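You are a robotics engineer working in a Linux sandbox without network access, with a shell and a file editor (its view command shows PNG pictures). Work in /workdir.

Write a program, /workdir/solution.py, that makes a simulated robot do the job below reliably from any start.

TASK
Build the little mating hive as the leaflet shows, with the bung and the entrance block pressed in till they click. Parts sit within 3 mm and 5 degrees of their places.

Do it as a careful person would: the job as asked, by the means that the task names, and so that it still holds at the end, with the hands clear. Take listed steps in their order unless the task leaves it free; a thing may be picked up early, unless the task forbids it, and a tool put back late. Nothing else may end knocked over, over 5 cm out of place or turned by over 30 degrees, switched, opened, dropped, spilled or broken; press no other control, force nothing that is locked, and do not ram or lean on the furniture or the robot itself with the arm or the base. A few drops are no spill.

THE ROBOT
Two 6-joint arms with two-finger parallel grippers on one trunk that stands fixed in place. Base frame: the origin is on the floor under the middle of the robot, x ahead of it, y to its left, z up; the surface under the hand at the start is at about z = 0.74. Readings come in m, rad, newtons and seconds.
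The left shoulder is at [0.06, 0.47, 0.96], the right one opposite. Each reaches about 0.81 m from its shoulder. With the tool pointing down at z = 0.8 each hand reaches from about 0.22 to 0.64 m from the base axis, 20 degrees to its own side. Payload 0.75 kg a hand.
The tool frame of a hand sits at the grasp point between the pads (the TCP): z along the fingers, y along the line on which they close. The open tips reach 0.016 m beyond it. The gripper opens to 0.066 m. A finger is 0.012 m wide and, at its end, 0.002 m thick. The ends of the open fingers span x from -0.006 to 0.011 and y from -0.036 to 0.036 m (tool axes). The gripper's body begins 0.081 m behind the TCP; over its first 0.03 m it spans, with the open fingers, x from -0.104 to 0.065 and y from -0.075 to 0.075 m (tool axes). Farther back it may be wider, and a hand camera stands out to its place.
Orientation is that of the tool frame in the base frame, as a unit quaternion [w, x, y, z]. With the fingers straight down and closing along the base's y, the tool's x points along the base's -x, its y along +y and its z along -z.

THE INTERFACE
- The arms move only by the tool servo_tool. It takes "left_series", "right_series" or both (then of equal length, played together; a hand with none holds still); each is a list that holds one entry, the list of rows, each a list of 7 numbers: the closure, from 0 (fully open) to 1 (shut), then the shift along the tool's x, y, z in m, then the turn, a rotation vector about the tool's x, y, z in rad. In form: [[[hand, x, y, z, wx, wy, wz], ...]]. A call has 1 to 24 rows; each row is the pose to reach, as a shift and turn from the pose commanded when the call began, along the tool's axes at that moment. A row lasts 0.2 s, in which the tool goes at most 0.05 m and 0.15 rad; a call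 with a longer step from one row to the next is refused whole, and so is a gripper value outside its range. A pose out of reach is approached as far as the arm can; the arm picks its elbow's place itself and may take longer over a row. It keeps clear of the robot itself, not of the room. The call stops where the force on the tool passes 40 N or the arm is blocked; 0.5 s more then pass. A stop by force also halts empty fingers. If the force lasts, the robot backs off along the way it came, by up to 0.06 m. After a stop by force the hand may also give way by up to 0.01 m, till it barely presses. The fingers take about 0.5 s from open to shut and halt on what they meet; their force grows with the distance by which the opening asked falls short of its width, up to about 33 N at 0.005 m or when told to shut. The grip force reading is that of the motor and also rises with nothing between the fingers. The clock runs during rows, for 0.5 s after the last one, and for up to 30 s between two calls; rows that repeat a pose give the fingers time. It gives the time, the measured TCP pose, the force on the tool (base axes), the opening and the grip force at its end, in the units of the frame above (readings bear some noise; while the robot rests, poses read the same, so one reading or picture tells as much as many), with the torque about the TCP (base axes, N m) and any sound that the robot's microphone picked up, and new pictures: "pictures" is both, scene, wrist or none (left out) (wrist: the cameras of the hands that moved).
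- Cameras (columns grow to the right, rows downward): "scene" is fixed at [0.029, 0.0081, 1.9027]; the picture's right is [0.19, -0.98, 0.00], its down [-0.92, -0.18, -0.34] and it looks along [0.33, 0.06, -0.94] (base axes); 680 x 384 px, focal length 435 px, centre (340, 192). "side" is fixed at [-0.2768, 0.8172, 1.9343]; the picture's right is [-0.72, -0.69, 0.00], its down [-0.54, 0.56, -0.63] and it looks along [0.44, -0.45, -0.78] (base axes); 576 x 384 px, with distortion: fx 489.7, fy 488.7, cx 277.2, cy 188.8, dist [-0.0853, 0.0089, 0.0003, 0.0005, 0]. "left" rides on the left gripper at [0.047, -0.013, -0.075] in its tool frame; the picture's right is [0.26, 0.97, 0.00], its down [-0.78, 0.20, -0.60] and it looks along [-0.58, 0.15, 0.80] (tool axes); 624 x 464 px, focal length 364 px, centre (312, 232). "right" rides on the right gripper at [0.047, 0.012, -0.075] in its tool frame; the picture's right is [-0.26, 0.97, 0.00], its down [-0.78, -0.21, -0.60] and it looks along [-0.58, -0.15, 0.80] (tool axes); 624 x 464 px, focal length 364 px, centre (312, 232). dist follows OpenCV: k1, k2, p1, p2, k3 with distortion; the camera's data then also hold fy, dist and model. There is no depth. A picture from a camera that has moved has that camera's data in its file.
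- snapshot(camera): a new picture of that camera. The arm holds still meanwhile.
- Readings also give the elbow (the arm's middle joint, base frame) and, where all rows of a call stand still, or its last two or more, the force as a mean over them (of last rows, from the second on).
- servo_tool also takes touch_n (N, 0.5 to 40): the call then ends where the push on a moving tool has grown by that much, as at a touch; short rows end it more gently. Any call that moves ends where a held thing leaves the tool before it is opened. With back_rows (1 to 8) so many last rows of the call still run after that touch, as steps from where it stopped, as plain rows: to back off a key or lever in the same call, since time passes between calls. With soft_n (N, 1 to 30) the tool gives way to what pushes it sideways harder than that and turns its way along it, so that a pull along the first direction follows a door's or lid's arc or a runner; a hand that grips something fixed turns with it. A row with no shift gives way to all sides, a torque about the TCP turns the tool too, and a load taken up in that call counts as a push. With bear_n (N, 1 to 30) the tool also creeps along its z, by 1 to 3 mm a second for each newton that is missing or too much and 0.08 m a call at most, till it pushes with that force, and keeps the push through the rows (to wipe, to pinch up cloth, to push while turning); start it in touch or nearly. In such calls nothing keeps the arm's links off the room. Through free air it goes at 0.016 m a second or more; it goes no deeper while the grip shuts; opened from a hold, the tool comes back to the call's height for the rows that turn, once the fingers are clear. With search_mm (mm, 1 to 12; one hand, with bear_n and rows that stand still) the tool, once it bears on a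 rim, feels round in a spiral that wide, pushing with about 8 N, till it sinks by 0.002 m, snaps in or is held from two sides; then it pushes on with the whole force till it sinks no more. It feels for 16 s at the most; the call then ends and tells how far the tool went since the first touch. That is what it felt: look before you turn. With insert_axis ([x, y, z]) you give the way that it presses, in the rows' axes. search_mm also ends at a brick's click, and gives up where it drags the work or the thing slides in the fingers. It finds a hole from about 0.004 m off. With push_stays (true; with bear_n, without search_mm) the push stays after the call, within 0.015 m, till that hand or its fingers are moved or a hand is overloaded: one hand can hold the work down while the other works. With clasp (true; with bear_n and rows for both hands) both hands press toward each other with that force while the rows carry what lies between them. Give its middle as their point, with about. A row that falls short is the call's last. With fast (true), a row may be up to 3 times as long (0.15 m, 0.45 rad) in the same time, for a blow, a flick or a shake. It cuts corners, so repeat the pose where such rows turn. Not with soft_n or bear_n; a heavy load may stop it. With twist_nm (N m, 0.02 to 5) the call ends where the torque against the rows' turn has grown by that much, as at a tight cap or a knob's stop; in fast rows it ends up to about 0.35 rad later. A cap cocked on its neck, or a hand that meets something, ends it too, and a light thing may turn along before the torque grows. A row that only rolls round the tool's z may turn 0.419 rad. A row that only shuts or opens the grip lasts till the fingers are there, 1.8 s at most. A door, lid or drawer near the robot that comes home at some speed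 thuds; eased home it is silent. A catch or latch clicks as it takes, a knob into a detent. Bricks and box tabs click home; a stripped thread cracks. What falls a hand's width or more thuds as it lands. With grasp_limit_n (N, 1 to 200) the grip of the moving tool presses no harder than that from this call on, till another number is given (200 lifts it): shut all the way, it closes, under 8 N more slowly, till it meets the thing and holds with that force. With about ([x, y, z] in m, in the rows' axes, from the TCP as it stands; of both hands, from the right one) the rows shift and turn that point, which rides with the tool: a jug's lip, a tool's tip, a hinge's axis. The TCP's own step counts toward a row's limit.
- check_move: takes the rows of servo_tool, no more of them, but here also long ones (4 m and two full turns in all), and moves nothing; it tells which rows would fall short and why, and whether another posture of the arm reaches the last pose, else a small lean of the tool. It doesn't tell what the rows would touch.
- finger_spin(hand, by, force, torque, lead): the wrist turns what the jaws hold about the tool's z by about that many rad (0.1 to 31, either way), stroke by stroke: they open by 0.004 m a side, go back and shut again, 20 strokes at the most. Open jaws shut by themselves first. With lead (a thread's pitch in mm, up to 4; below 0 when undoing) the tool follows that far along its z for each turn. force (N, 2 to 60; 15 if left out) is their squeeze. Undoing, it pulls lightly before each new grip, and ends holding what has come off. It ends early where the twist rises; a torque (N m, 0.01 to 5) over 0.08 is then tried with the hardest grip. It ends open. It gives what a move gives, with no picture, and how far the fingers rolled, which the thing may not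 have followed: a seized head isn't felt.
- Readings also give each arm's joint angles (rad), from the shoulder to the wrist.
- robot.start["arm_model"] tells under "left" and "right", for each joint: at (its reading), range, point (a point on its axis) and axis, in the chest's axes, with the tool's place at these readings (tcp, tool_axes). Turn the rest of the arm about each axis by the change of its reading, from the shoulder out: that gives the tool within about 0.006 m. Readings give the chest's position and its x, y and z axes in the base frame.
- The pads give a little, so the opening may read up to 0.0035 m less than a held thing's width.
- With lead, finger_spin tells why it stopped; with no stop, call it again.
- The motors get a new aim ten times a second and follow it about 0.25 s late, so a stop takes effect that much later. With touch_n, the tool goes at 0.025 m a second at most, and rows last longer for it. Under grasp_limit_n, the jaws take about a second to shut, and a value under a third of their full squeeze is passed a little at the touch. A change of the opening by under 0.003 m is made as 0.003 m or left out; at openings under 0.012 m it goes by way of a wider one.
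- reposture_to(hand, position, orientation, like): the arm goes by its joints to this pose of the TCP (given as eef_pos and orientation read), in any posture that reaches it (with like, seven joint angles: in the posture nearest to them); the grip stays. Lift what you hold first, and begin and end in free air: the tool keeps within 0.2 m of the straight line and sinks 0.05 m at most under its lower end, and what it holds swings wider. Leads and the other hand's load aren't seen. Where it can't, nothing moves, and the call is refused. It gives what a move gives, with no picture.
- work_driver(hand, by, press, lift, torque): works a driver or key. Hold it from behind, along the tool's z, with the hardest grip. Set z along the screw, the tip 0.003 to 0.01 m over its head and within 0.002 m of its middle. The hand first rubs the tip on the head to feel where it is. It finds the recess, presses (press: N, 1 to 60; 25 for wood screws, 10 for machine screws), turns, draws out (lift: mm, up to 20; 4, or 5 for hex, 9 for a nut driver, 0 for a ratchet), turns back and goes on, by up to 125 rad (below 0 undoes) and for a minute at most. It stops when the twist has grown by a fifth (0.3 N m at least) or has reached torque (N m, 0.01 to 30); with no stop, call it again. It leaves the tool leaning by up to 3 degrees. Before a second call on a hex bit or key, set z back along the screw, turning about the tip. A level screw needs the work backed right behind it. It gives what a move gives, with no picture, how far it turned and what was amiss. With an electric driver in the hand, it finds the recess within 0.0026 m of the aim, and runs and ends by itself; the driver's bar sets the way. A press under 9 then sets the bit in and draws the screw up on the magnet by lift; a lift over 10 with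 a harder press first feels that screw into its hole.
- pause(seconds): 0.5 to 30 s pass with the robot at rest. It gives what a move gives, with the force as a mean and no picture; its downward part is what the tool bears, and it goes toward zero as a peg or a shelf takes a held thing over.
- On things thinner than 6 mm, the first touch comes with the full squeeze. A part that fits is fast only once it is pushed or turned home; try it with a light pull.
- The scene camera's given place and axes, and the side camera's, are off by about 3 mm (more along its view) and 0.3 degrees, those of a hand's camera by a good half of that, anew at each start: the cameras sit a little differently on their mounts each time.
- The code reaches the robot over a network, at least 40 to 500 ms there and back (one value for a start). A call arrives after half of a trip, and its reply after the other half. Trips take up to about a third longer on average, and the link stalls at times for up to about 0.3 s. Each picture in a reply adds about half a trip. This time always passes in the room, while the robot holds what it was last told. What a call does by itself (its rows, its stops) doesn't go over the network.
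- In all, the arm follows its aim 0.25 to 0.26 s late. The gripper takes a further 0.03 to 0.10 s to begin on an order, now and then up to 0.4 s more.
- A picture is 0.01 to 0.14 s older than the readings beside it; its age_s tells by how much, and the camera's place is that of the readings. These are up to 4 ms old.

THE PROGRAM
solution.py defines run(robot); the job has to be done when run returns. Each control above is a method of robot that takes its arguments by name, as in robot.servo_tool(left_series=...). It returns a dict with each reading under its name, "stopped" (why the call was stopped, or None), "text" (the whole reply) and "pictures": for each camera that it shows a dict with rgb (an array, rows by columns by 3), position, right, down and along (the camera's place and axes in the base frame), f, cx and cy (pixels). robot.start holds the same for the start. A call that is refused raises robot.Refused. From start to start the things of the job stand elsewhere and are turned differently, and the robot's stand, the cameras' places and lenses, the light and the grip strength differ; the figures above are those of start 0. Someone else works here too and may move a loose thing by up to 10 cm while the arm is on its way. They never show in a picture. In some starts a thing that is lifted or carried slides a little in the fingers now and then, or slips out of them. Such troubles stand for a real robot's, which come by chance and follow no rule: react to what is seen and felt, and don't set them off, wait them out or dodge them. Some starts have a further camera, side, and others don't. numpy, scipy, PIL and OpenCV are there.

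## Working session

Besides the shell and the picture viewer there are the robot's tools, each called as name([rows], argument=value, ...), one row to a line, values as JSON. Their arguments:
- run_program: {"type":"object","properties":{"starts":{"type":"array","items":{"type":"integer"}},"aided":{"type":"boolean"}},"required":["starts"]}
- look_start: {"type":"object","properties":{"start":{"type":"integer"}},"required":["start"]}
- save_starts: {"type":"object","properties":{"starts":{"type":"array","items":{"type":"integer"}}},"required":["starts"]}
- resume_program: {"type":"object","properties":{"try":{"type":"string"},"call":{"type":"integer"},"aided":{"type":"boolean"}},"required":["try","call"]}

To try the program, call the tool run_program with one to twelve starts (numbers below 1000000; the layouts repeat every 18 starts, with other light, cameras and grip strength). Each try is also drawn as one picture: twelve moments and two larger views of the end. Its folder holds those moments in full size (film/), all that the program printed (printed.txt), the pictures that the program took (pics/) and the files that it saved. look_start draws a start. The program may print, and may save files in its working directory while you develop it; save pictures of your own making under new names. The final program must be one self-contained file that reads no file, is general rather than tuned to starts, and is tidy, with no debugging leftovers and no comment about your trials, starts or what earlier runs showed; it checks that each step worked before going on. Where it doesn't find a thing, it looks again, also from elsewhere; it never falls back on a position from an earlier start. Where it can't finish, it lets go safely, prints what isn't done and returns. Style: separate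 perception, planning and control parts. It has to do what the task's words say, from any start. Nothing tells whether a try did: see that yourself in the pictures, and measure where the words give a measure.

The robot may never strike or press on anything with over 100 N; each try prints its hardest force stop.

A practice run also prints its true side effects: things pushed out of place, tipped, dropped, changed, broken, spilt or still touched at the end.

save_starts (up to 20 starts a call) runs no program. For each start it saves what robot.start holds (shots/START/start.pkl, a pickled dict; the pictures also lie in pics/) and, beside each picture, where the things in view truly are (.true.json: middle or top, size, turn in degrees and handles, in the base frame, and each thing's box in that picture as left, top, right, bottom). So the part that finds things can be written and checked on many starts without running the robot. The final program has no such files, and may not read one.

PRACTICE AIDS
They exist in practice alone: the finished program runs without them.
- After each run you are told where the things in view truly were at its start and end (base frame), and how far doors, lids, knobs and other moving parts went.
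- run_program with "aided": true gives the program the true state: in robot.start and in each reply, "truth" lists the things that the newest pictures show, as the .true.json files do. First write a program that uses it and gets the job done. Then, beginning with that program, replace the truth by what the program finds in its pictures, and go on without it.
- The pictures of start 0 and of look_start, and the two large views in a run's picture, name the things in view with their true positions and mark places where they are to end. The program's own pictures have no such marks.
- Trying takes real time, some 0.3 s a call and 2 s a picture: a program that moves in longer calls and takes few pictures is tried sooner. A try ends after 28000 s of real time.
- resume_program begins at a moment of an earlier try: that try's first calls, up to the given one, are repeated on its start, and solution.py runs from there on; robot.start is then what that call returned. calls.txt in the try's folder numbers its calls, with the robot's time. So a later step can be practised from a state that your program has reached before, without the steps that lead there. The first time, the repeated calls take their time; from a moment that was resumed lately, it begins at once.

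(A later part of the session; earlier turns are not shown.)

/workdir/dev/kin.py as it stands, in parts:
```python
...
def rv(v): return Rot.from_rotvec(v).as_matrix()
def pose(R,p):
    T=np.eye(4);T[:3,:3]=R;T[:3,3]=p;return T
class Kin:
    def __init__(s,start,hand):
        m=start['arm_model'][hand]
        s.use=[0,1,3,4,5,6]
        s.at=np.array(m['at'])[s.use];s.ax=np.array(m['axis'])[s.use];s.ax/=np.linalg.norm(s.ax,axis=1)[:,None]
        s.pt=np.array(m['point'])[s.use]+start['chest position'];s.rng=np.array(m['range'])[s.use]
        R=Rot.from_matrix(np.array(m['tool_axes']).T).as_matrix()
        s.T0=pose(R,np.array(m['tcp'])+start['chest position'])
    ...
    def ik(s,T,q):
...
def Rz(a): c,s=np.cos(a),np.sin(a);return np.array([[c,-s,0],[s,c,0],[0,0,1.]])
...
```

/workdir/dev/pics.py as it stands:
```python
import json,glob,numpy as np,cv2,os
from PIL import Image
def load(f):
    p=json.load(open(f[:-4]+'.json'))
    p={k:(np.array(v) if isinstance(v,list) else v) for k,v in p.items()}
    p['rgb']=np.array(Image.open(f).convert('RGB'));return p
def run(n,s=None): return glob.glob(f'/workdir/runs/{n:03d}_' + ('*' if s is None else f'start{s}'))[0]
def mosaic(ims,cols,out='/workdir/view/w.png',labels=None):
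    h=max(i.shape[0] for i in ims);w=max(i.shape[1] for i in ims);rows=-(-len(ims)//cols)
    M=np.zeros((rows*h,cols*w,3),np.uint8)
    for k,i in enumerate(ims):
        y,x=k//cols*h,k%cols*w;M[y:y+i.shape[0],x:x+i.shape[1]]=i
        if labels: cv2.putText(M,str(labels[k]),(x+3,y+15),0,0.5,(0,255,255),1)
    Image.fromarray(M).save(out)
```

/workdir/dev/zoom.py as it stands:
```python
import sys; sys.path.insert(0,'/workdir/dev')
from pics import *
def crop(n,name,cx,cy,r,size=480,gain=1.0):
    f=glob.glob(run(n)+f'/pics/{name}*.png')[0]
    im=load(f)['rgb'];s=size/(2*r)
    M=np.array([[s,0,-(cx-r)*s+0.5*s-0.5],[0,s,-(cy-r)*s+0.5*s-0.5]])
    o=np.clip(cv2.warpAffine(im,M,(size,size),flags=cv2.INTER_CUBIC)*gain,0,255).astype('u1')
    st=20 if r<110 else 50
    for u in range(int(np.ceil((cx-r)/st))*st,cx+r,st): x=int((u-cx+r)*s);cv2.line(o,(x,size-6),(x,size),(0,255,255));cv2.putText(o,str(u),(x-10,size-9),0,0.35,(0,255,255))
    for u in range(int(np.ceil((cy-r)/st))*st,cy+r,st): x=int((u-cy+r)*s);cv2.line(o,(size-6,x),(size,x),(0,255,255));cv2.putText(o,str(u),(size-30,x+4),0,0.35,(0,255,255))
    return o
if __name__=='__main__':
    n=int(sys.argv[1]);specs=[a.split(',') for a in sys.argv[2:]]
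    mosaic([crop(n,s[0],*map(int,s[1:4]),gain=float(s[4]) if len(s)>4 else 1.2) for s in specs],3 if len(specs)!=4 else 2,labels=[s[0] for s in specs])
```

```bash
cd /workdir; cat > /tmp/a.py <<'E'
import sys; sys.path.insert(0,'dev')
from kin import *
from pics import run
import pickle
np.set_printoptions(precision=1,suppress=True,linewidth=200,floatmode='fixed',sign=' ')
S=pickle.load(open(f'shots/12/start.pkl','rb'));k=Kin(S,'left')
for e in pickle.load(open(run(7)+'/log.pkl','rb')):
    if isinstance(e,str): print(e);continue
    o=e['o'];q=np.array(o['left_joint angles'])[k.use]
    print(o['time'],*['%5.1f'%x for x in (o['left_eef_pos']-e['cmd'][:3,3])*1e3],'|',*['%3d'%x for x in (q-k.ik(e['cmd'],q)[0])*1e3],'|',*['%3d'%x for x in o['left_ft_force']])
E
python3 /tmp/a.py
```

```text
2.1  -0.5  -2.1  -9.9 |   3  30 -16   1  19   4 |  10 -15   2
null
3.2  -0.3  -2.2 -10.2 |   1  30 -13   1  14   1 |  10 -14   2
4.2  -0.3  -2.1 -10.2 |   1  28 -11   1  14   1 |   8 -13   2
5.3  -0.4  -1.9 -10.1 |   1  28 -11   3  14   1 |   8 -12   2
6.3  -0.4  -1.8 -10.1 |   1  28 -11   3  14   1 |   9 -11   0
7.4  -0.4  -1.7 -10.1 |   1  28  -9   3  12   1 |   7 -10   1
8.4  -0.4  -1.5 -10.1 |   1  26  -9   3  12   1 |   7 -10   1
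9.6  -0.5  -1.4 -10.0 |   1  26  -9   3  12   1 |   7  -8   0
10.7  -0.5  -1.3  -9.9 |   1  26  -9   3  12   1 |   6  -8   1
11.8  -0.5  -1.3  -9.8 |   1  26  -7   3  12   1 |   6  -9   0
12.8  -0.5  -1.2  -9.7 |   1  24  -7   3  12   1 |   5  -8   0
pause
14.6  -0.5  -1.0  -9.6 |   0  24  -7   3  12   1 |   5  -6   0
16.5  -0.5  -0.9  -9.4 |   0  24  -7   3  12   1 |   4  -7   0
18.4  -0.5  -0.9  -9.2 |   0  23  -7   3  12   1 |   5  -5   0
20.1  -0.4  -0.9  -9.0 |   0  23  -7   3  12   1 |   5  -5   0
22.0  -0.4  -0.9  -8.8 |   0  23  -7   3  10   1 |   4  -5   0
null hold
25.1  -0.4  -0.8  -8.5 |   0  21  -6   3  10   1 |   3  -5   0
28.1  -0.3  -0.9  -7.9 |   0  21  -6   3  10   1 |   3  -4   0
31.2  -0.3  -0.8  -7.6 |   0  19  -6   3  10   1 |   3  -4   0
34.2  -0.4  -0.4  -7.3 |   0  19  -6   3  10   1 |   2  -4  -1
37.3  -0.4  -0.4  -7.0 |   0  19  -6   3  10   1 |   2  -3   0
down 2
38.3  -0.2  -0.6  -4.8 |   0  16 -11   3  15   1 |   6  -8   3
39.3  -0.5  -0.8  -4.4 |   0  14 -10   3  14   1 |   7  -9   4
40.3  -0.4  -0.6  -3.5 |   0  13 -10   3  14   1 |   7  -9   3
41.4  -0.4  -0.4  -3.6 |   0  12  -8   3  14   1 |   8  -9   4
42.5  -0.8  -0.2  -3.2 |   0  11  -8   3  15   1 |   6  -8   4
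43.5  -0.6   0.1  -2.3 |   0   9  -8   3  14  -2 |   6  -8   4
44.5  -0.8   0.4  -1.9 |  -1   8  -7   3  17  -2 |   5  -8   4
45.6  -0.6   0.4  -1.2 |  -1   6  -7   3  17  -2 |   5  -7   3
46.6  -1.5   1.1  -1.3 |  -1   5  -5   3  16  -2 |   6  -8   3
47.6  -1.1   0.9   0.2 |  -1   3  -7   3  16  -2 |   6  -6   4
48.7  -0.9   0.6   0.7 |  -1   1  -5   3  15  -2 |   4  -6   3
49.7  -0.8   0.5   1.7 |  -1   0  -7   3  14  -2 |   3  -4   4
50.7  -0.8   0.3   2.6 |  -1   0  -7   3  16  -2 |   4  -4   5
51.8  -0.5  -0.1   4.4 |  -1  -2 -12   3  17  -2 |   0  -1   5
52.9  -0.3  -0.4   4.9 |   0  -4  -9   3  14  -1 |   1  -1   6
53.9  -0.3  -0.2   5.4 |   0  -5  -9   5  13  -1 |   2  -1   6
55.0  -0.3  -0.6   6.8 |   0  -7 -12   5  14  -1 |   1  -1   5
56.0  -0.7  -0.2   6.6 |   0  -9  -9   4  15  -1 |   1  -1   6
57.1  -1.3   0.7   5.9 |   0 -11  -5   4  14  -1 |   1  -3   7
58.1  -1.2   0.9   6.7 |   0 -13  -5   4  15  -1 |   2  -1   5
down 2 slow
61.0  -1.4   1.1   7.4 |   0 -12  -6   4  18  -1 |   1  -2   5
63.8  -0.7   0.5   6.8 |   0  -9  -8   4  17  -1 |   0   0   5
66.6  -1.3   0.8   6.3 |   0 -11  -5   4  16  -1 |   0  -2   6
69.4  -1.4   0.7   7.3 |   0 -13  -6   4  17  -1 |   0  -1   6
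72.3  -1.3   0.8   7.3 |   0 -11  -6   4  18  -1 |   0   0   4
75.1  -1.0   1.0   7.0 |  -1 -12  -5   4  17  -2 |   1  -2   5
78.0  -0.6   0.8   7.0 |  -1 -13  -4   4  12  -2 |   1  -1   5
81.1  -0.7   0.7   7.6 |  -1 -13  -6   4  15  -2 |   0   0   7
down 2 touch
82.1  -0.9   0.7   7.6 |  -1 -13  -5   4  14  -2 |   1  -1   7
83.1  -0.7   0.6   7.2 |  -1 -10  -9   4  18  -2 |   0   1   6
84.2  -0.2  -0.2   7.6 |  -1  -9 -10   4  17  -2 |   0  -1   6
85.3  -0.8   0.6   7.1 |  -1 -11  -5   4  14  -2 |   0  -2   5
86.3  -0.7   0.4   8.1 |  -1 -12  -7   4  15  -2 |   1  -1   5
87.3  -1.0   1.1   7.5 |  -1 -15  -2   4  14  -2 |   1  -1   6
88.4  -1.1   1.1   6.9 |  -1 -13  -2   4  13  -2 |   0  -2   5
89.4  -1.1   1.0   7.6 |  -1 -14  -2   4  14  -2 |   0  -2   5
up 10
90.4  -3.4   4.0  -3.7 |  -1  -2  14   4   5  -2 |  -7   6  -4
91.4  -3.7   4.7 -10.3 |  -1   8  19   4   3  -2 |  -3   2  -6
92.5  -3.0   4.2 -13.4 |  -1  17  14   4   6  -2 |  -1   0  -7
93.6  -2.8   3.9 -16.8 |  -3  24  12   5   5  -2 |   0  -2  -9
94.7  -2.1   3.3 -16.5 |  -3  25  11   5   5  -3 |   0   0  -9
95.7  -2.0   3.1 -15.3 |  -3  23  11   5   7  -3 |   0  -1  -8
updown
96.9  -0.0   0.5 -13.7 |  -3  30  -5   5  17  -3 |   1   0  -9
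98.2  -0.4   0.7  -5.6 |  -3  16  -9   5  18  -3 |   8 -11   3
99.5  -0.7   1.4 -14.7 |  -3  29   1   5  14  -3 |   1   0  -7
100.7   0.2  -0.3  -2.1 |  -1  15 -16   5  23  -2 |   9  -9   3
101.9  -0.5   0.1 -11.2 |  -1  27  -9   5  19  -2 |   0   1  -8
103.2   0.8  -1.7   1.4 |  -1  13 -25   5  26  -2 |   5  -6   4
104.4  -1.0   0.8 -14.3 |  -1  27   2   5  10  -2 |   0   0  -7
105.6   0.1  -1.1  -1.0 |   0  13 -18   5  19  -2 |   6  -7   4
106.9  -0.4   1.5 -15.0 |  -3  25   6   5   7  -3 |   0   0  -8
108.2   0.9   0.6  -3.5 |  -3  11  -8   5  12  -5 |   5  -8   4
109.4  -1.2   2.5 -17.1 |  -3  25  13   5   3  -3 |   1  -1  -8
110.6  -0.8   1.0  -4.6 |  -1  11  -4   5  14  -2 |   9 -10   4
```

```bash
cd /workdir
cat > dev/core.py <<'E'
import numpy as np, cv2
from scipy.spatial.transform import Rotation as Rot
from kin import pose,Rx,Ry,Rz,rv
def inv(T): return pose(T[:3,:3].T,-T[:3,:3].T@T[:3,3])
def app(T,P): return np.asarray(P)@T[:3,:3].T+T[:3,3]
def expm(d): return pose(rv(d[3:]),d[:3])
def logm(T): return np.r_[T[:3,3],Rot.from_matrix(T[:3,:3]).as_rotvec()]
def planar(x,y,yaw,z=0.74): return pose(Rz(yaw),[x,y,z])
class Shape:
    """boxes: (x0,x1,y0,y1,z0,z1,colour) in mm; colour None cuts"""
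    def __init__(s,boxes):
        B=np.array([b[:6] for b in boxes],float).reshape(-1,3,2);B.sort(axis=2)
        s.grid=[np.unique(B[:,a]) for a in range(3)]
        names=[None]+sorted({b[6] for b in boxes if b[6]})
        V=np.zeros([len(g)+1 for g in s.grid],int)
        for b,box in zip(B,boxes):
            V[tuple(slice(*(np.searchsorted(s.grid[a],b[a])+1)) for a in range(3))]=names.index(box[6])
        s.idx=[]
        for a in range(3):
            o=[k for k in range(3) if k!=a];W=V.transpose(o+[a])
            q=[W[:-1,:-1],W[1:,:-1],W[1:,1:],W[:-1,1:]]
            flat=((q[0]==q[1])&(q[2]==q[3]))|((q[0]==q[3])&(q[1]==q[2]))
            edge=~flat&((q[0]==0)|(q[1]==0)|(q[2]==0)|(q[3]==0))
            code=edge*(1+q[0]+8*q[1]+64*q[2]+512*q[3])
            for i,j in zip(*np.nonzero(edge.any(axis=2))):
                c=code[i,j];br=np.nonzero(np.diff(c))[0]
                for k0,k1 in zip(br[:-1],br[1:]):
                    if c[k0+1]:
                        e=np.zeros((2,3),int);e[:,o[0]]=i;e[:,o[1]]=j;e[:,a]=k0,k1;s.idx.append(e)
        s.idx=np.array(s.idx)
        s.edges=np.stack([s.grid[a][s.idx[:,:,a]] for a in range(3)],-1)/1000
        s.solid=B[[b[6] is not None for b in boxes]]/1000
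class View:
    def __init__(s,p,mask=None):
        s.T=pose(Rot.from_matrix(np.array([p['right'],p['down'],p['along']]).T).as_matrix(),p['position']);s.T0=s.T.copy()
        s.f=p['f'];s.c=np.array([p['cx'],p['cy']])-0.5;s.rgb=p['rgb'];s.im=cv2.GaussianBlur(p['rgb'].astype('f4'),(0,0),0.6)
        s.h,s.w=s.im.shape[:2];s.mask=mask if mask is not None else np.zeros((s.h,s.w),bool)
    def proj(s,P):
        C=app(inv(s.T),P);return C[...,:2]/np.maximum(C[...,2:],1e-3)*s.f+s.c
def hidden(eye,P,things):
    h=np.zeros(len(P),bool)
    for sh,T in things:
        I=inv(T);o=app(I,eye);d=app(I,P)-o;d[np.abs(d)<1e-9]=1e-9
        t=((sh.solid+[0.00008,-0.00008])[None]-o[None,None,:,None])/d[:,None,:,None]
        t0=t.min(3).max(2);t1=t.max(3).min(2)
        h|=((t0<t1)&(t0<1)&(t1>0)).any(1)
    return h
def pieces(v,sh,T,things,L=10):
    E=app(T,sh.edges);C=app(inv(v.T),E);ok=(C[...,2]>0.02).all(1)
    U=v.proj(E);n=np.where(ok,np.clip(np.round(np.linalg.norm(U[:,1]-U[:,0],axis=1)/L+0.15),0,60),0).astype(int)
    e=np.repeat(np.arange(len(E)),n);k=np.concatenate([np.arange(m) for m in n]);fr=(k+0.5)/n[e]
    D=E[e,1]-E[e,0];P=E[e,0]+D*fr[:,None];h=D*(0.35/n[e])[:,None]
    u=v.proj(P);t=v.proj(P+h)-u
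    ok=(u>4).all(1)&(u<[v.w-5,v.h-5]).all(1);ui=np.clip(u.round().astype(int),0,[v.w-1,v.h-1]);ok&=~v.mask[ui[:,1],ui[:,0]]
    for sg in(-1,1): i=np.nonzero(ok)[0];ok[i]=~hidden(v.T[:3,3],(P+sg*h)[i],things)
    return e[ok],fr[ok],P[ok],u[ok],t[ok]
def measure(v,u,t,R,sig):
    n=np.c_[-t[:,1],t[:,0]]/np.linalg.norm(t,axis=1)[:,None]
    s=np.arange(-R-2,R+2.1,0.5);G=u[:,None,None]+np.linspace(-1,1,5)[None,:,None,None]*t[:,None,None]+s[None,None,:,None]*n[:,None,None]
    G=G.reshape(-1,len(s),2).astype('f4')
    p=cv2.remap(v.im,G[...,0],G[...,1],cv2.INTER_CUBIC,borderMode=cv2.BORDER_REPLICATE).reshape(len(u),5,len(s),3).mean(1)
    g=p[:,2:]-p[:,:-2];g=g+1.0*(g-g.mean(2,keepdims=True));m=np.linalg.norm(g,axis=2);s=s[1:-1]
    pk=(m[:,1:-1]>m[:,:-2])&(m[:,1:-1]>=m[:,2:])
    sc=pk*(m[:,1:-1]/(m[:,1:-1]+8))*np.exp(-0.5*(s[1:-1]/sig)**2)
    j=sc.argmax(1)+1;i=np.arange(len(u));a,b,c=m[i,j-1],m[i,j],m[i,j+1]
    d=s[j]+0.5*np.clip(0.5*(a-c)/np.minimum(a-2*b+c,-1e-6),-1,1)
    w=np.where(sc.max(1)>0,b**2/(b**2+25),0)*(b>2)
    return n,d,w
def draw(v,things,scale=1,show=None):
    im=cv2.resize(v.rgb,None,fx=scale,fy=scale,interpolation=cv2.INTER_CUBIC)
    for sh,T in (show or things):
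        e,fr,P,u,t=pieces(v,sh,T,things,6)
        for a,b in zip(u-t*0.6,u+t*0.6): cv2.line(im,tuple((((a+.5)*scale-.5)*16).astype(int)),tuple((((b+.5)*scale-.5)*16).astype(int)),(0,255,255),1,cv2.LINE_AA,4)
    return im
def orimaps(v,sig):
    im=v.im+1.0*(v.im-v.im.mean(2,keepdims=True));gx=cv2.Sobel(im,-1,1,0)/8;gy=cv2.Sobel(im,-1,0,1)/8;out=[]
    for a in np.arange(12)*np.pi/12:
        c,s=np.cos(a),np.sin(a);m=np.linalg.norm(gx*c+gy*s,axis=2)-1.5*np.linalg.norm(gy*c-gx*s,axis=2);m=np.maximum(m,0).astype('f4')
        m=m/(m+5);m[v.mask]=0.1;out.append(cv2.GaussianBlur(m,(0,0),sig))
    return np.array(out)
def coarse(v,things,R=45):
    P=[];U=[];Tn=[]
    for sh,T in things: e,fr,p,u,t=pieces(v,sh,T,things,12);P.append(p);U.append(u);Tn.append(t)
    P,U,Tn=map(np.vstack,(P,U,Tn));M=orimaps(v,1.5)
    best=(-1,);T0=v.T.copy();g=np.arange(-R,R+1,2);rng=np.random.default_rng(0)
    for roll in np.radians([-4,-2,0,2,4]):
      for dz in(-0.008,0,0.008):
        v.T=T0@pose(Rz(roll),[0,0,dz]);u=v.proj(P);b=np.round((np.arctan2(Tn[:,0],-Tn[:,1])-roll)/np.pi*12).astype(int)%12
        x=np.clip(u[:,0,None,None].round().astype(int)+g[None,None,:],0,v.w-1);y=np.clip(u[:,1,None,None].round().astype(int)+g[None,:,None],0,v.h-1)
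        S=M[b[:,None,None],y,x].mean(0);i,j=np.unravel_index(S.argmax(),S.shape)
        if S[i,j]>best[0]: best=(S[i,j],v.T@pose(rv(np.array([g[i],-g[j],0])/v.f),[0,0,0]))
    v.T=best[1];return best[0]
def bundle(views,things,free=(),shape=(),sched=(6,5,4,3,2,2,1.5,1,1,1),camsig=(0.01,0.1),verbose=True,sym=None):
    """things: list of [shape,T]; free: {index: dof list}; shape: list of indices whose grid is fitted"""
    free=dict(free);nv=len(views);off={};N=6*nv
    for k in free: off[k]=N;N+=6
    goff={}
    for k in shape:
        for a in range(3): goff[k,a]=N;N+=len(things[k][0].grid[a])
    g0={ka:things[ka[0]][0].grid[ka[1]].copy() for ka in goff}
    for it,sig in enumerate(sched):
        H=np.zeros((N,N));g=np.zeros(N);st=[]
        for iv,v in enumerate(views):
            rs=[]
            for k,(sh,T) in enumerate(things):
                e,fr,P,u,t=pieces(v,sh,T,things)
                if not len(e): continue
                n,d,w=measure(v,u,t,int(2*sig+1),sig);w=w/(1+(d/(0.45*sig))**2)**2/0.3**2
                C=app(inv(v.T),P);a=np.c_[n,-(n*C[:,:2]).sum(1)/C[:,2]]*(v.f/C[:,2:])
                J=np.zeros((len(e),N));J[:,6*iv:6*iv+6]=-np.c_[a,np.cross(C,a)]
                ao=a@v.T[:3,:3].T@T[:3,:3]
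                if k in free: J[:,off[k]:off[k]+6]=np.c_[ao,np.cross(app(inv(T),P),ao)]
                if k in shape and sig<3:
                    for ax in range(3): J[np.arange(len(e)),goff[k,ax]+sh.idx[e,0,ax]]=ao[:,ax]*(sh.idx[e,0,ax]==sh.idx[e,1,ax])
                H+=J.T@(J*w[:,None]);g+=J.T@(w*d);rs.append(d)
            rs=np.concatenate(rs);st.append((len(rs),round(float(np.mean(np.abs(rs)<0.7)),2)))
            W=1/np.repeat(camsig,3)**2;i=np.arange(6*iv,6*iv+6);H[i,i]+=W;g[i]-=W*logm(inv(v.T0)@v.T)
        for k,dof in free.items():
            for j in range(6): H[off[k]+j,off[k]+j]+=1e2 if j in dof else 1e14
        for (k,a),o in goff.items():
            gr=things[k][0].grid[a];i=np.arange(o,o+len(gr));W=np.full(len(gr),1/0.003**2);W[[0,-1]]=1/0.00003**2
            H[i,i]+=W;g[i]-=W*(gr-g0[k,a])/1000
        x=np.linalg.solve(H,g)
        for iv,v in enumerate(views): v.T=v.T@expm(x[6*iv:6*iv+6])
        for k in free: things[k][1]=things[k][1]@expm(x[off[k]:off[k]+6])
        for (k,a),o in goff.items():
            sh=things[k][0];sh.grid[a]=sh.grid[a]+x[o:o+len(sh.grid[a])]*1000
            sh.edges=np.stack([sh.grid[a][sh.idx[:,:,a]] for a in range(3)],-1)/1000
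            if not hasattr(sh,'sidx'): sh.sidx=[np.abs(g0[k,b][None,None]/1000-sh.solid[:,b,:,None]).argmin(2) for b in range(3)]
            sh.solid[:,a]=sh.grid[a][sh.sidx[a]]/1000
    if verbose:
        print(st);C=np.sqrt(np.diag(np.linalg.inv(H)))*1000
        for (k,a),o in goff.items():
            print(k,'xyz'[a],' '.join('%g>%.1f%s'%(p,q,'?' if c>0.4 else '') for p,q,c in zip(g0[k,a],things[k][0].grid[a],C[o:])))
    return st
def darkmask(rgb):
    m=(cv2.GaussianBlur(rgb,(0,0),1.5).max(2)<52).astype('u1');m=cv2.morphologyEx(m,cv2.MORPH_OPEN,np.ones((15,15)))
    return cv2.dilate(m,np.ones((15,15)))>0
E
cat > dev/shapes.py <<'E'
from core import *
def hive_boxes():
    b=[(-125,125,-78,78,0,12,'pine'),(-45,45,-108,-78,0,11,'yellow')]
    for x in(-1,1):
        for y in(-1,1):
            for x0,x1,y0,y1 in((99,122,52,75),(94,99,66.5,75),(113.5,122,47,52),(94,102.5,47,52),(94,99,52,55.5)):
                b.append((x*x0,x*x1,y*y0,y*y1,12,140,'beech'))
    return b
E
cat > /tmp/a.py <<'E'
import sys; sys.path.insert(0,'dev')
from shapes import *
from pics import *
fs=[f for f in sorted(glob.glob(run(5)+'/pics/*.png')) if '000_' not in f][:12]
vs=[View(load(f),darkmask(load(f)['rgb'])) for f in fs]
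th=[[Shape(hive_boxes()),planar(0.487,0.097,np.radians(-76))@pose(np.eye(3),[0,0.015,0])]]
print([round(float(coarse(v,th)),2) for v in vs])
bundle(vs,th,shape=[0],sched=(6,5,4,3,3,2,2,1.5,1,1,1,1))
for v in vs: d=logm(inv(v.T0)@v.T);print((d[:3]*1e3).round(1),np.degrees(d[3:]).round(2))
mosaic([draw(v,th) for v in vs[:6]],3)
E
time python3 /tmp/a.py
```

```text
[0.47, 0.4, 0.4, 0.43, 0.44, 0.3, 0.32, 0.35, 0.45, 0.4, 0.4, 0.39]
[(348, 0.73), (487, 0.72), (340, 0.66), (481, 0.65), (391, 0.72), (213, 0.58), (192, 0.66), (198, 0.58), (374, 0.63), (159, 0.71), (326, 0.55), (222, 0.44)]
0 x -125>-125.0 -122>-121.2 -113.5>-113.2 -102.5>-102.6 -99>-99.7 -94>-94.7 -45>-44.1 45>44.5 94>94.0 99>98.7 102.5>102.3 113.5>112.5 122>120.8 125>125.0
0 y -108>-108.0 -78>-78.1 -75>-73.6 -66.5>-65.5 -55.5>-55.1 -52>-52.0 -47>-47.2 47>47.0 52>51.6 55.5>55.7 66.5>65.2 75>73.8 78>78.0
0 z 0>0.0 11>12.1 12>12.4 140>140.0
[ 1.5  3.9 -1.7] [ 2.47  0.78 -3.09]
[ 0.9 -3.  -3.3] [-0.7   0.05 -3.82]
[-4.4 -2.1  4.9] [-2.03  1.2  -2.42]
[ 0.9  0.2 -7.6] [-1.4   1.19 -2.92]
[ 2.5  2.1 -0.5] [ 2.06  2.07 -2.37]
[-1.7 -1.2  7.2] [-1.27  0.83 -0.07]
[3.6 0.8 2.8] [ 1.24 -0.07 -3.86]
[3.9 2.  0.5] [-1.   -0.88 -2.66]
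[ 4.4  2.9 -0.1] [ 2.89  0.77 -3.31]
[-3.4 -0.   2.5] [ 1.48  2.61 -2.01]
[-1.5 -3.4  1.8] [-0.82 -0.1  -2.64]
[-0.4  0.1 -9. ] [-1.43 -0.06 -4.52]
real	0m6.796s
user	0m7.910s
sys	0m0.377s
```

View /workdir/view/w.png

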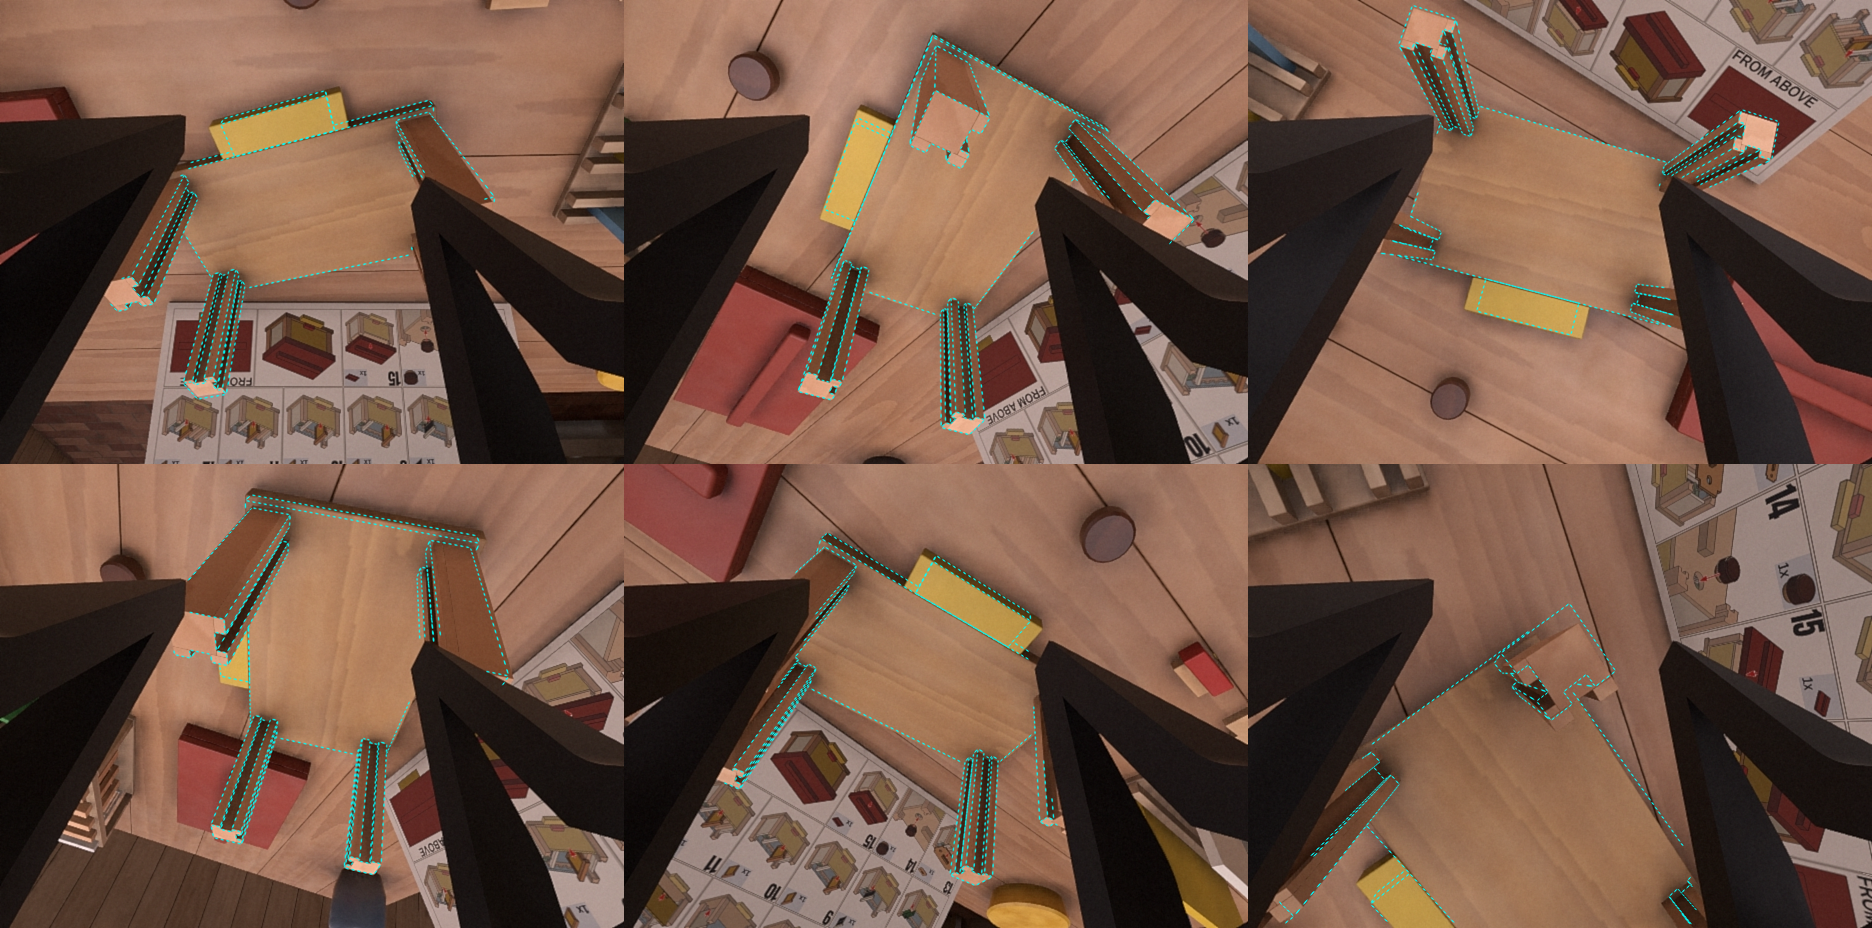

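```bash
cd /workdir; cat > dev/shapes.py <<'E'
from core import *
def hive_boxes():
    b=[(-125,125,-78,78,0,12,'pine'),(-55,55,-108,-78,0,11.9,'yellow')]
    for x in(-1,1):
        for y in(-1,1):
            for x0,x1,y0,y1 in((99,121,52,74),(94,99,66,74),(113,121,47,52),(94,102,47,52),(94,99,52,55)):
                b.append((x*x0,x*x1,y*y0,y*y1,12,140,'beech'))
    return b
E
cat > /tmp/a.py <<'E'
import sys; sys.path.insert(0,'dev')
from shapes import *
from pics import *
fs=[f for f in sorted(glob.glob(run(5)+'/pics/*.png')) if '000_' not in f][:12]
vs=[View(load(f),darkmask(load(f)['rgb'])) for f in fs]
th=[[Shape(hive_boxes()),planar(0.487,0.097,np.radians(-76))@pose(np.eye(3),[0,0.015,0])]]
rng=np.random.default_rng(0)
for v in vs:
    coarse(v,th);T=v.T.copy();best=(0,)
    for k in range(8):
        d=rng.normal(size=3)*0.003*(k>0);v.T=T@expm(np.r_[d,d[1]/0.25,-d[0]/0.25,0])
        s=bundle([v],th,verbose=False)[0][1]
        if s>best[0]: best=(s,v.T.copy())
    v.T=best[1]
bundle(vs,th,shape=[0],sched=(2,2,2,1.5,1,1,1,1))
bundle(vs[:5],th,shape=[0],sched=(2,2,2,1.5,1,1,1,1))
for v in vs: d=logm(inv(v.T0)@v.T);print((d[:3]*1e3).round(1),np.degrees(d[3:]).round(2))
E
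time python3 /tmp/a.py
```

```text
[(353, 0.84), (494, 0.8), (340, 0.85), (481, 0.64), (395, 0.8), (264, 0.81), (200, 0.83), (237, 0.7), (384, 0.79), (154, 0.82), (331, 0.9), (230, 0.91)]
0 x -125>-125.0 -121>-120.4 -113>-112.4 -102>-102.1 -99>-99.1 -94>-94.2 -55>-55.2 55>55.0 94>93.9 99>98.8 102>101.8 113>112.0 121>119.9 125>125.0
0 y -108>-108.0 -78>-78.0 -74>-73.2 -66>-65.2 -55>-54.9 -52>-51.9 -47>-47.0 47>46.7 52>51.5 55>54.8 66>64.8 74>72.8 78>78.0
0 z 0>-0.0 11.9>13.2 12>13.2 140>140.0
[(349, 0.9), (483, 0.9), (336, 0.93), (478, 0.83), (391, 0.86)]
0 x -125.005>-125.0 -120.357>-121.1 -112.416>-113.1 -102.08>-103.0 -99.1318>-100.0 -94.1965>-95.1 -55.1572>-55.9 55.0475>54.4 93.9409>93.5 98.7644>98.2 101.813>101.4 112.021>111.5 119.914>119.6 125.006>125.0
0 y -107.989>-108.0 -78.0032>-77.4 -73.2066>-72.6 -65.2127>-64.6 -54.8881>-54.4 -51.8677>-51.3 -47.0026>-46.5 46.6798>47.3 51.5495>52.1 54.824>55.3 64.759>65.4 72.8458>73.4 77.9888>78.0
0 z -0.00566209>-0.0 13.2216>14.5 13.2305>15.3 140.005>140.0
[ 3.6  0.3 -1.8] [ 1.74  0.53 -3.39]
[ 1.4 -2.9 -2.4] [-0.69  0.1  -3.8 ]
[-5.4 -3.   4.3] [-2.01  1.32 -2.42]
[ 0.6 -2.4 -3.9] [-2.07  1.16 -3.22]
[2.  3.9 0.3] [ 2.27  2.17 -2.5 ]
[-4.1 -5.9  4.1] [-1.8   0.8  -2.92]
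[ 3.7 -1.4 -1.8] [ 0.42 -0.21 -3.78]
[-1.8 -5.8 -0.6] [-1.4   0.2  -3.16]
[ 2.2 -6.3  3.8] [ 0.92  0.97 -3.44]
[-1.2  5.5 -0.5] [ 2.69  2.3  -2.26]
[-2.7 -5.5  2.3] [-1.28  0.26 -3.28]
[-1.5  8.4 -3.8] [ 1.34  0.56 -3.81]
real	0m17.608s
user	0m19.219s
sys	0m0.436s
```

```bash
cd /workdir; cat > dev/shapes.py <<'E'
from core import *
def hive_boxes():
    b=[(-125,125,-78,78,0,15,'pine'),(-55,55,-108,-78,0,14,'yellow')]
    for x in(-1,1):
        for y in(-1,1):
            for x0,x1,y0,y1 in((99,120,52,73),(94,99,65,73),(112,120,47,52),(94,102,47,52),(94,99,52,55)):
                b.append((x*x0,x*x1,y*y0,y*y1,15,140,'beech'))
    return b
E
cat >> dev/core.py <<'E'
def multistart(v,th,n=8,s=0.003,R=45,D=0.25):
    rng=np.random.default_rng(0)
    if R: coarse(v,th,R)
    T=v.T.copy();best=(-1,)
    for k in range(n):
        d=rng.normal(size=3)*s*(k>0);v.T=T@expm(np.r_[d,d[1]/D,-d[0]/D,0])
        q=bundle([v],th,verbose=False)[0][1]
        if q>best[0]: best=(q,v.T.copy())
    v.T=best[1];return best[0]
E
cat > /tmp/a.py <<'E'
import sys; sys.path.insert(0,'dev')
from shapes import *
from pics import *
fs=[f for f in sorted(glob.glob(run(5)+'/pics/*.png')) if '000_' not in f][:12]
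vs=[View(load(f),darkmask(load(f)['rgb'])) for f in fs]
th=[[Shape(hive_boxes()),planar(0.487,0.097,np.radians(-76))@pose(np.eye(3),[0,0.015,0])]]
for v in vs: multistart(v,th)
bundle(vs,th,shape=[0],sched=(2,2,2,1.5,1,1,1,1,1,1))
for v in vs: d=logm(inv(v.T0)@v.T);print((d[:3]*1e3).round(1),np.degrees(d[3:]).round(2))
def cr(v,x,y,r=60): return draw(v,th,4)[4*(y-r):4*(y+r),4*(x-r):4*(x+r)]
mosaic([cr(vs[0],340,105),cr(vs[0],410,125),cr(vs[4],400,160),cr(vs[7],315,225),cr(vs[11],315,235),cr(vs[8],150,70)],3)
E
time python3 /tmp/a.py
```

```text
[(350, 0.9), (486, 0.94), (336, 0.93), (477, 0.89), (392, 0.87), (253, 0.9), (184, 0.92), (231, 0.68), (373, 0.87), (149, 0.86), (329, 0.96), (228, 0.96)]
0 x -125>-125.0 -120>-119.7 -112>-111.9 -102>-101.7 -99>-98.7 -94>-93.8 -55>-54.7 55>55.3 94>94.4 99>99.3 102>102.3 112>112.5 120>120.5 125>125.0
0 y -108>-108.0 -78>-77.3 -73>-72.5 -65>-64.7 -55>-54.4 -52>-51.4 -47>-46.6 47>47.1 52>51.9 55>55.0 65>65.1 73>73.1 78>78.0
0 z 0>-0.0 14>14.9 15>15.3 140>140.0
[ 2.3  0.7 -1.3] [ 1.77  0.56 -3.41]
[ 0.9 -2.1 -1.4] [-0.72  0.08 -3.8 ]
[-4.4 -2.6  4.7] [-1.99  1.33 -2.42]
[ 0.4 -1.6 -2.5] [-2.09  1.15 -3.23]
[1.2 3.3 0.5] [ 2.24  2.16 -2.45]
[-3.2 -6.   3.3] [-1.86  0.67 -3.03]
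[ 3.6 -0.9 -0.1] [ 0.35 -0.21 -3.82]
[-1.1 -4.6  3. ] [-1.07  0.09 -3.19]
[ 3.1  2.6 -0.4] [ 2.36  0.86 -3.17]
[-1.   6.4 -3.2] [ 2.73  2.3  -2.37]
[-2.4 -5.3  2.8] [-1.25  0.43 -3.26]
[-2.   8.3 -3.6] [ 1.3   0.56 -3.91]
real	0m20.082s
user	0m21.684s
sys	0m0.435s
```

View /workdir/view/w.png

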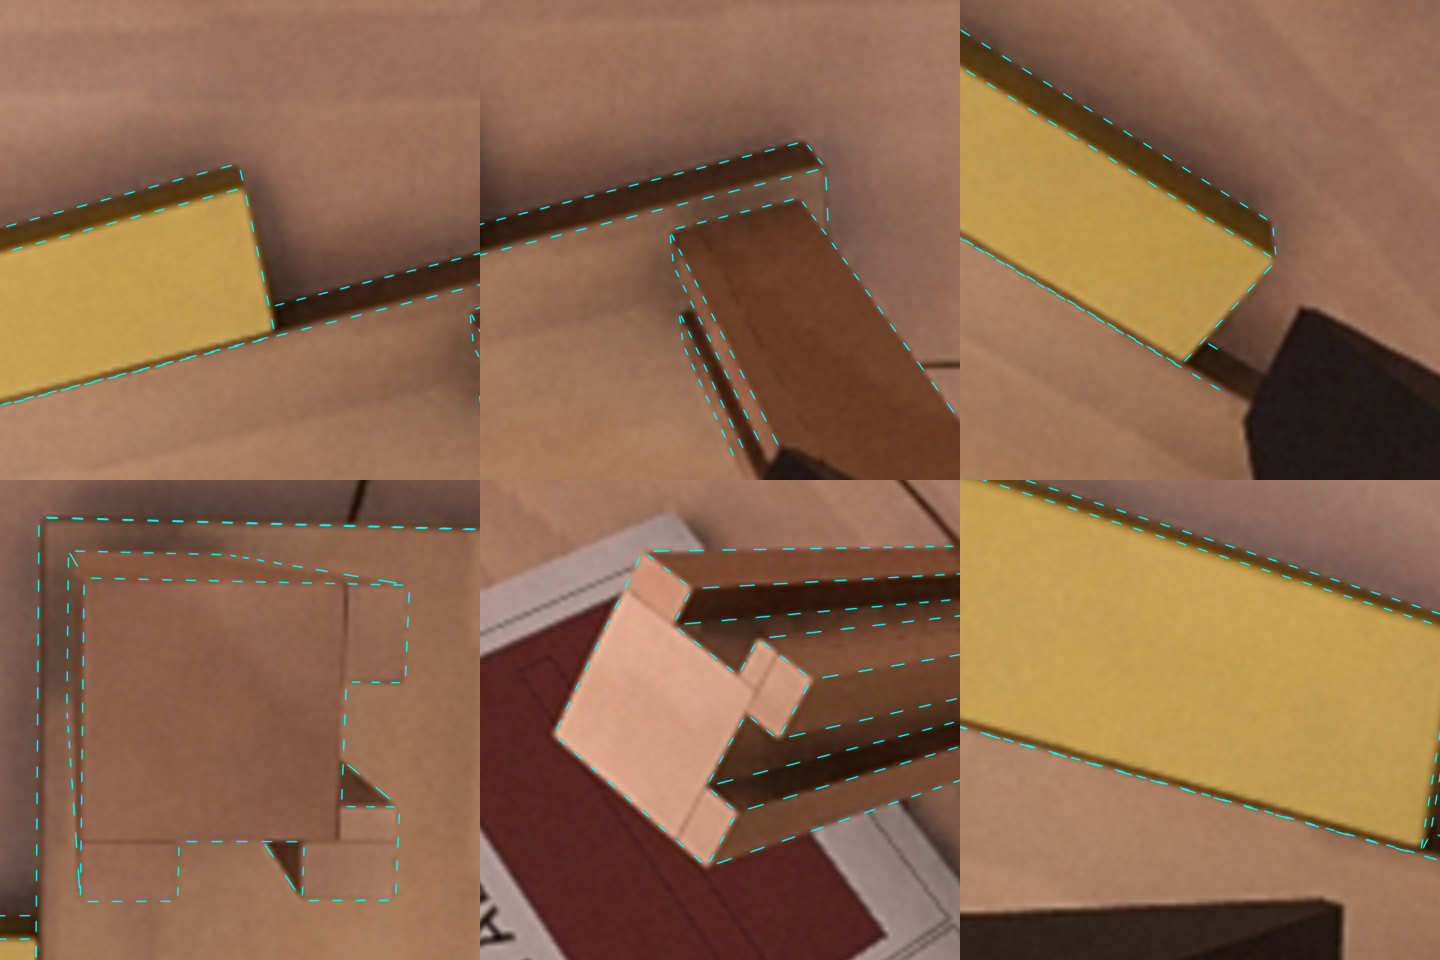

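```bash
cd /workdir; python3 dev/zoom.py 5 080,320,230,220,1.4 064,300,260,150,1.5 084,300,250,230,1.4 117,295,220,80 120,295,200,70 141,295,205,50
```

```text
(no output)
```

View /workdir/view/w.png

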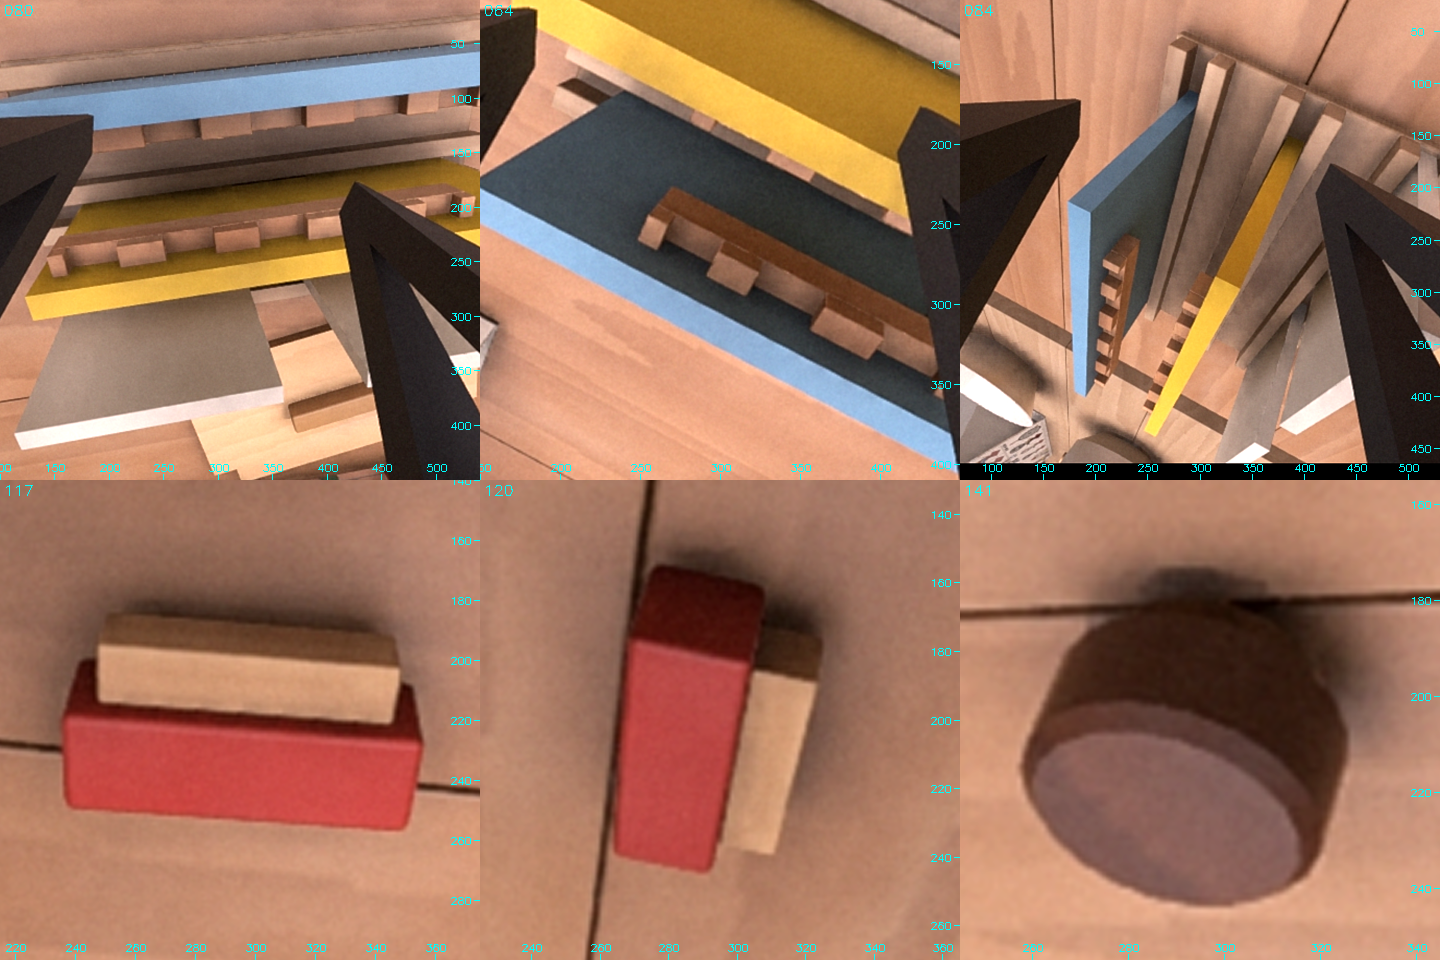

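```bash
cd /workdir; cat >> dev/core.py <<'E'
def rect(v,T,ax,c,r0,r1,s=4,gain=1.3):
    """view resampled on the plane (axis ax = c mm) of frame T; r0,r1 ranges in mm; s px/mm"""
    o=[k for k in range(3) if k!=ax];a=np.arange(r0[0],r0[1],1/s);b=np.arange(r1[1],r1[0],-1/s)
    P=np.zeros((len(b),len(a),3));P[...,ax]=c;P[...,o[0]]=a[None];P[...,o[1]]=b[:,None]
    u=v.proj(app(T,P/1000)).astype('f4');im=np.clip(cv2.remap(v.rgb,u[...,0],u[...,1],cv2.INTER_CUBIC)*gain,0,255).astype('u1')
    st=10 if s>=4 else 20
    for x in range(int(np.ceil(r0[0]/st))*st,int(r0[1]),st):
        X=int((x-r0[0])*s);cv2.line(im,(X,0),(X,8),(0,255,255));cv2.putText(im,str(x),(X-10,20),0,0.35,(0,255,255))
    for y in range(int(np.ceil(r1[0]/st))*st,int(r1[1]),st):
        Y=int((r1[1]-y)*s);cv2.line(im,(0,Y),(8,Y),(0,255,255));cv2.putText(im,str(y),(10,Y+4),0,0.35,(0,255,255))
    return im
def sh(x,y,z): return pose(np.eye(3),np.array([x,y,z])/1000)
E
cat > /tmp/a.py <<'E'
import sys,pickle; sys.path.insert(0,'dev')
from shapes import *
from pics import *
fs=[f for f in sorted(glob.glob(run(5)+'/pics/*.png')) if '000_' not in f][12:23]
vs=[View(load(f),darkmask(load(f)['rgb'])) for f in fs]
P=lambda x,y: planar(x,y,np.radians(-89),0.748)
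th=[[Shape([(-98,98,-4.5,4.5,0,100,'b')]),P(.491,.47)@sh(0,4,0)],[Shape([(-98,98,-4.5,4.5,0,100,'b')]),P(.443,.469)@sh(0,-4,0)],
 [Shape([(-51,51,-4.5,4.5,0,100,'b')]),P(.382,.536)],[Shape([(-51,51,-4.5,4.5,0,100,'b')]),P(.384,.4)]]
for v in vs: multistart(v,th)
bundle(vs,th,free={k:[0,1,3,5] for k in (1,2,3)},shape=[],sched=(4,3,3,2,2,2,1.5,1,1,1))
pickle.dump((vs,th),open('/tmp/w.pkl','wb'))
mosaic([rect(vs[2],th[0][1],2,93,(-110,110),(-25,15),6)[:,:],rect(vs[5],th[0][1],1,-12.5,(-110,110),(65,105),6,2),rect(vs[6],th[0][1],1,-12.5,(-110,110),(65,105),6,2),rect(vs[9],th[1][1],1,12.5,(-110,110),(65,105),6),rect(vs[8],th[1][1],1,12.5,(-110,110),(65,105),6)],1)
mosaic([rect(vs[2],th[1][1],2,0,(-150,150),(-90,90),2.5),rect(vs[4],th[1][1],2,0,(-150,150),(-90,90),2.5),rect(vs[10],th[1][1],0,125,(-90,90),(-20,40),4),rect(vs[3],th[1][1],0,125,(-90,90),(-20,40),4)],2,'view/w2.png')
E
time python3 /tmp/a.py
```

```text
[(263, 0.92), (305, 0.84), (312, 0.89), (267, 0.94), (285, 0.92), (223, 0.67), (239, 0.96), (328, 0.77), (262, 0.9), (367, 0.88), (271, 0.86)]
real	0m14.315s
user	0m14.827s
sys	0m0.491s
```

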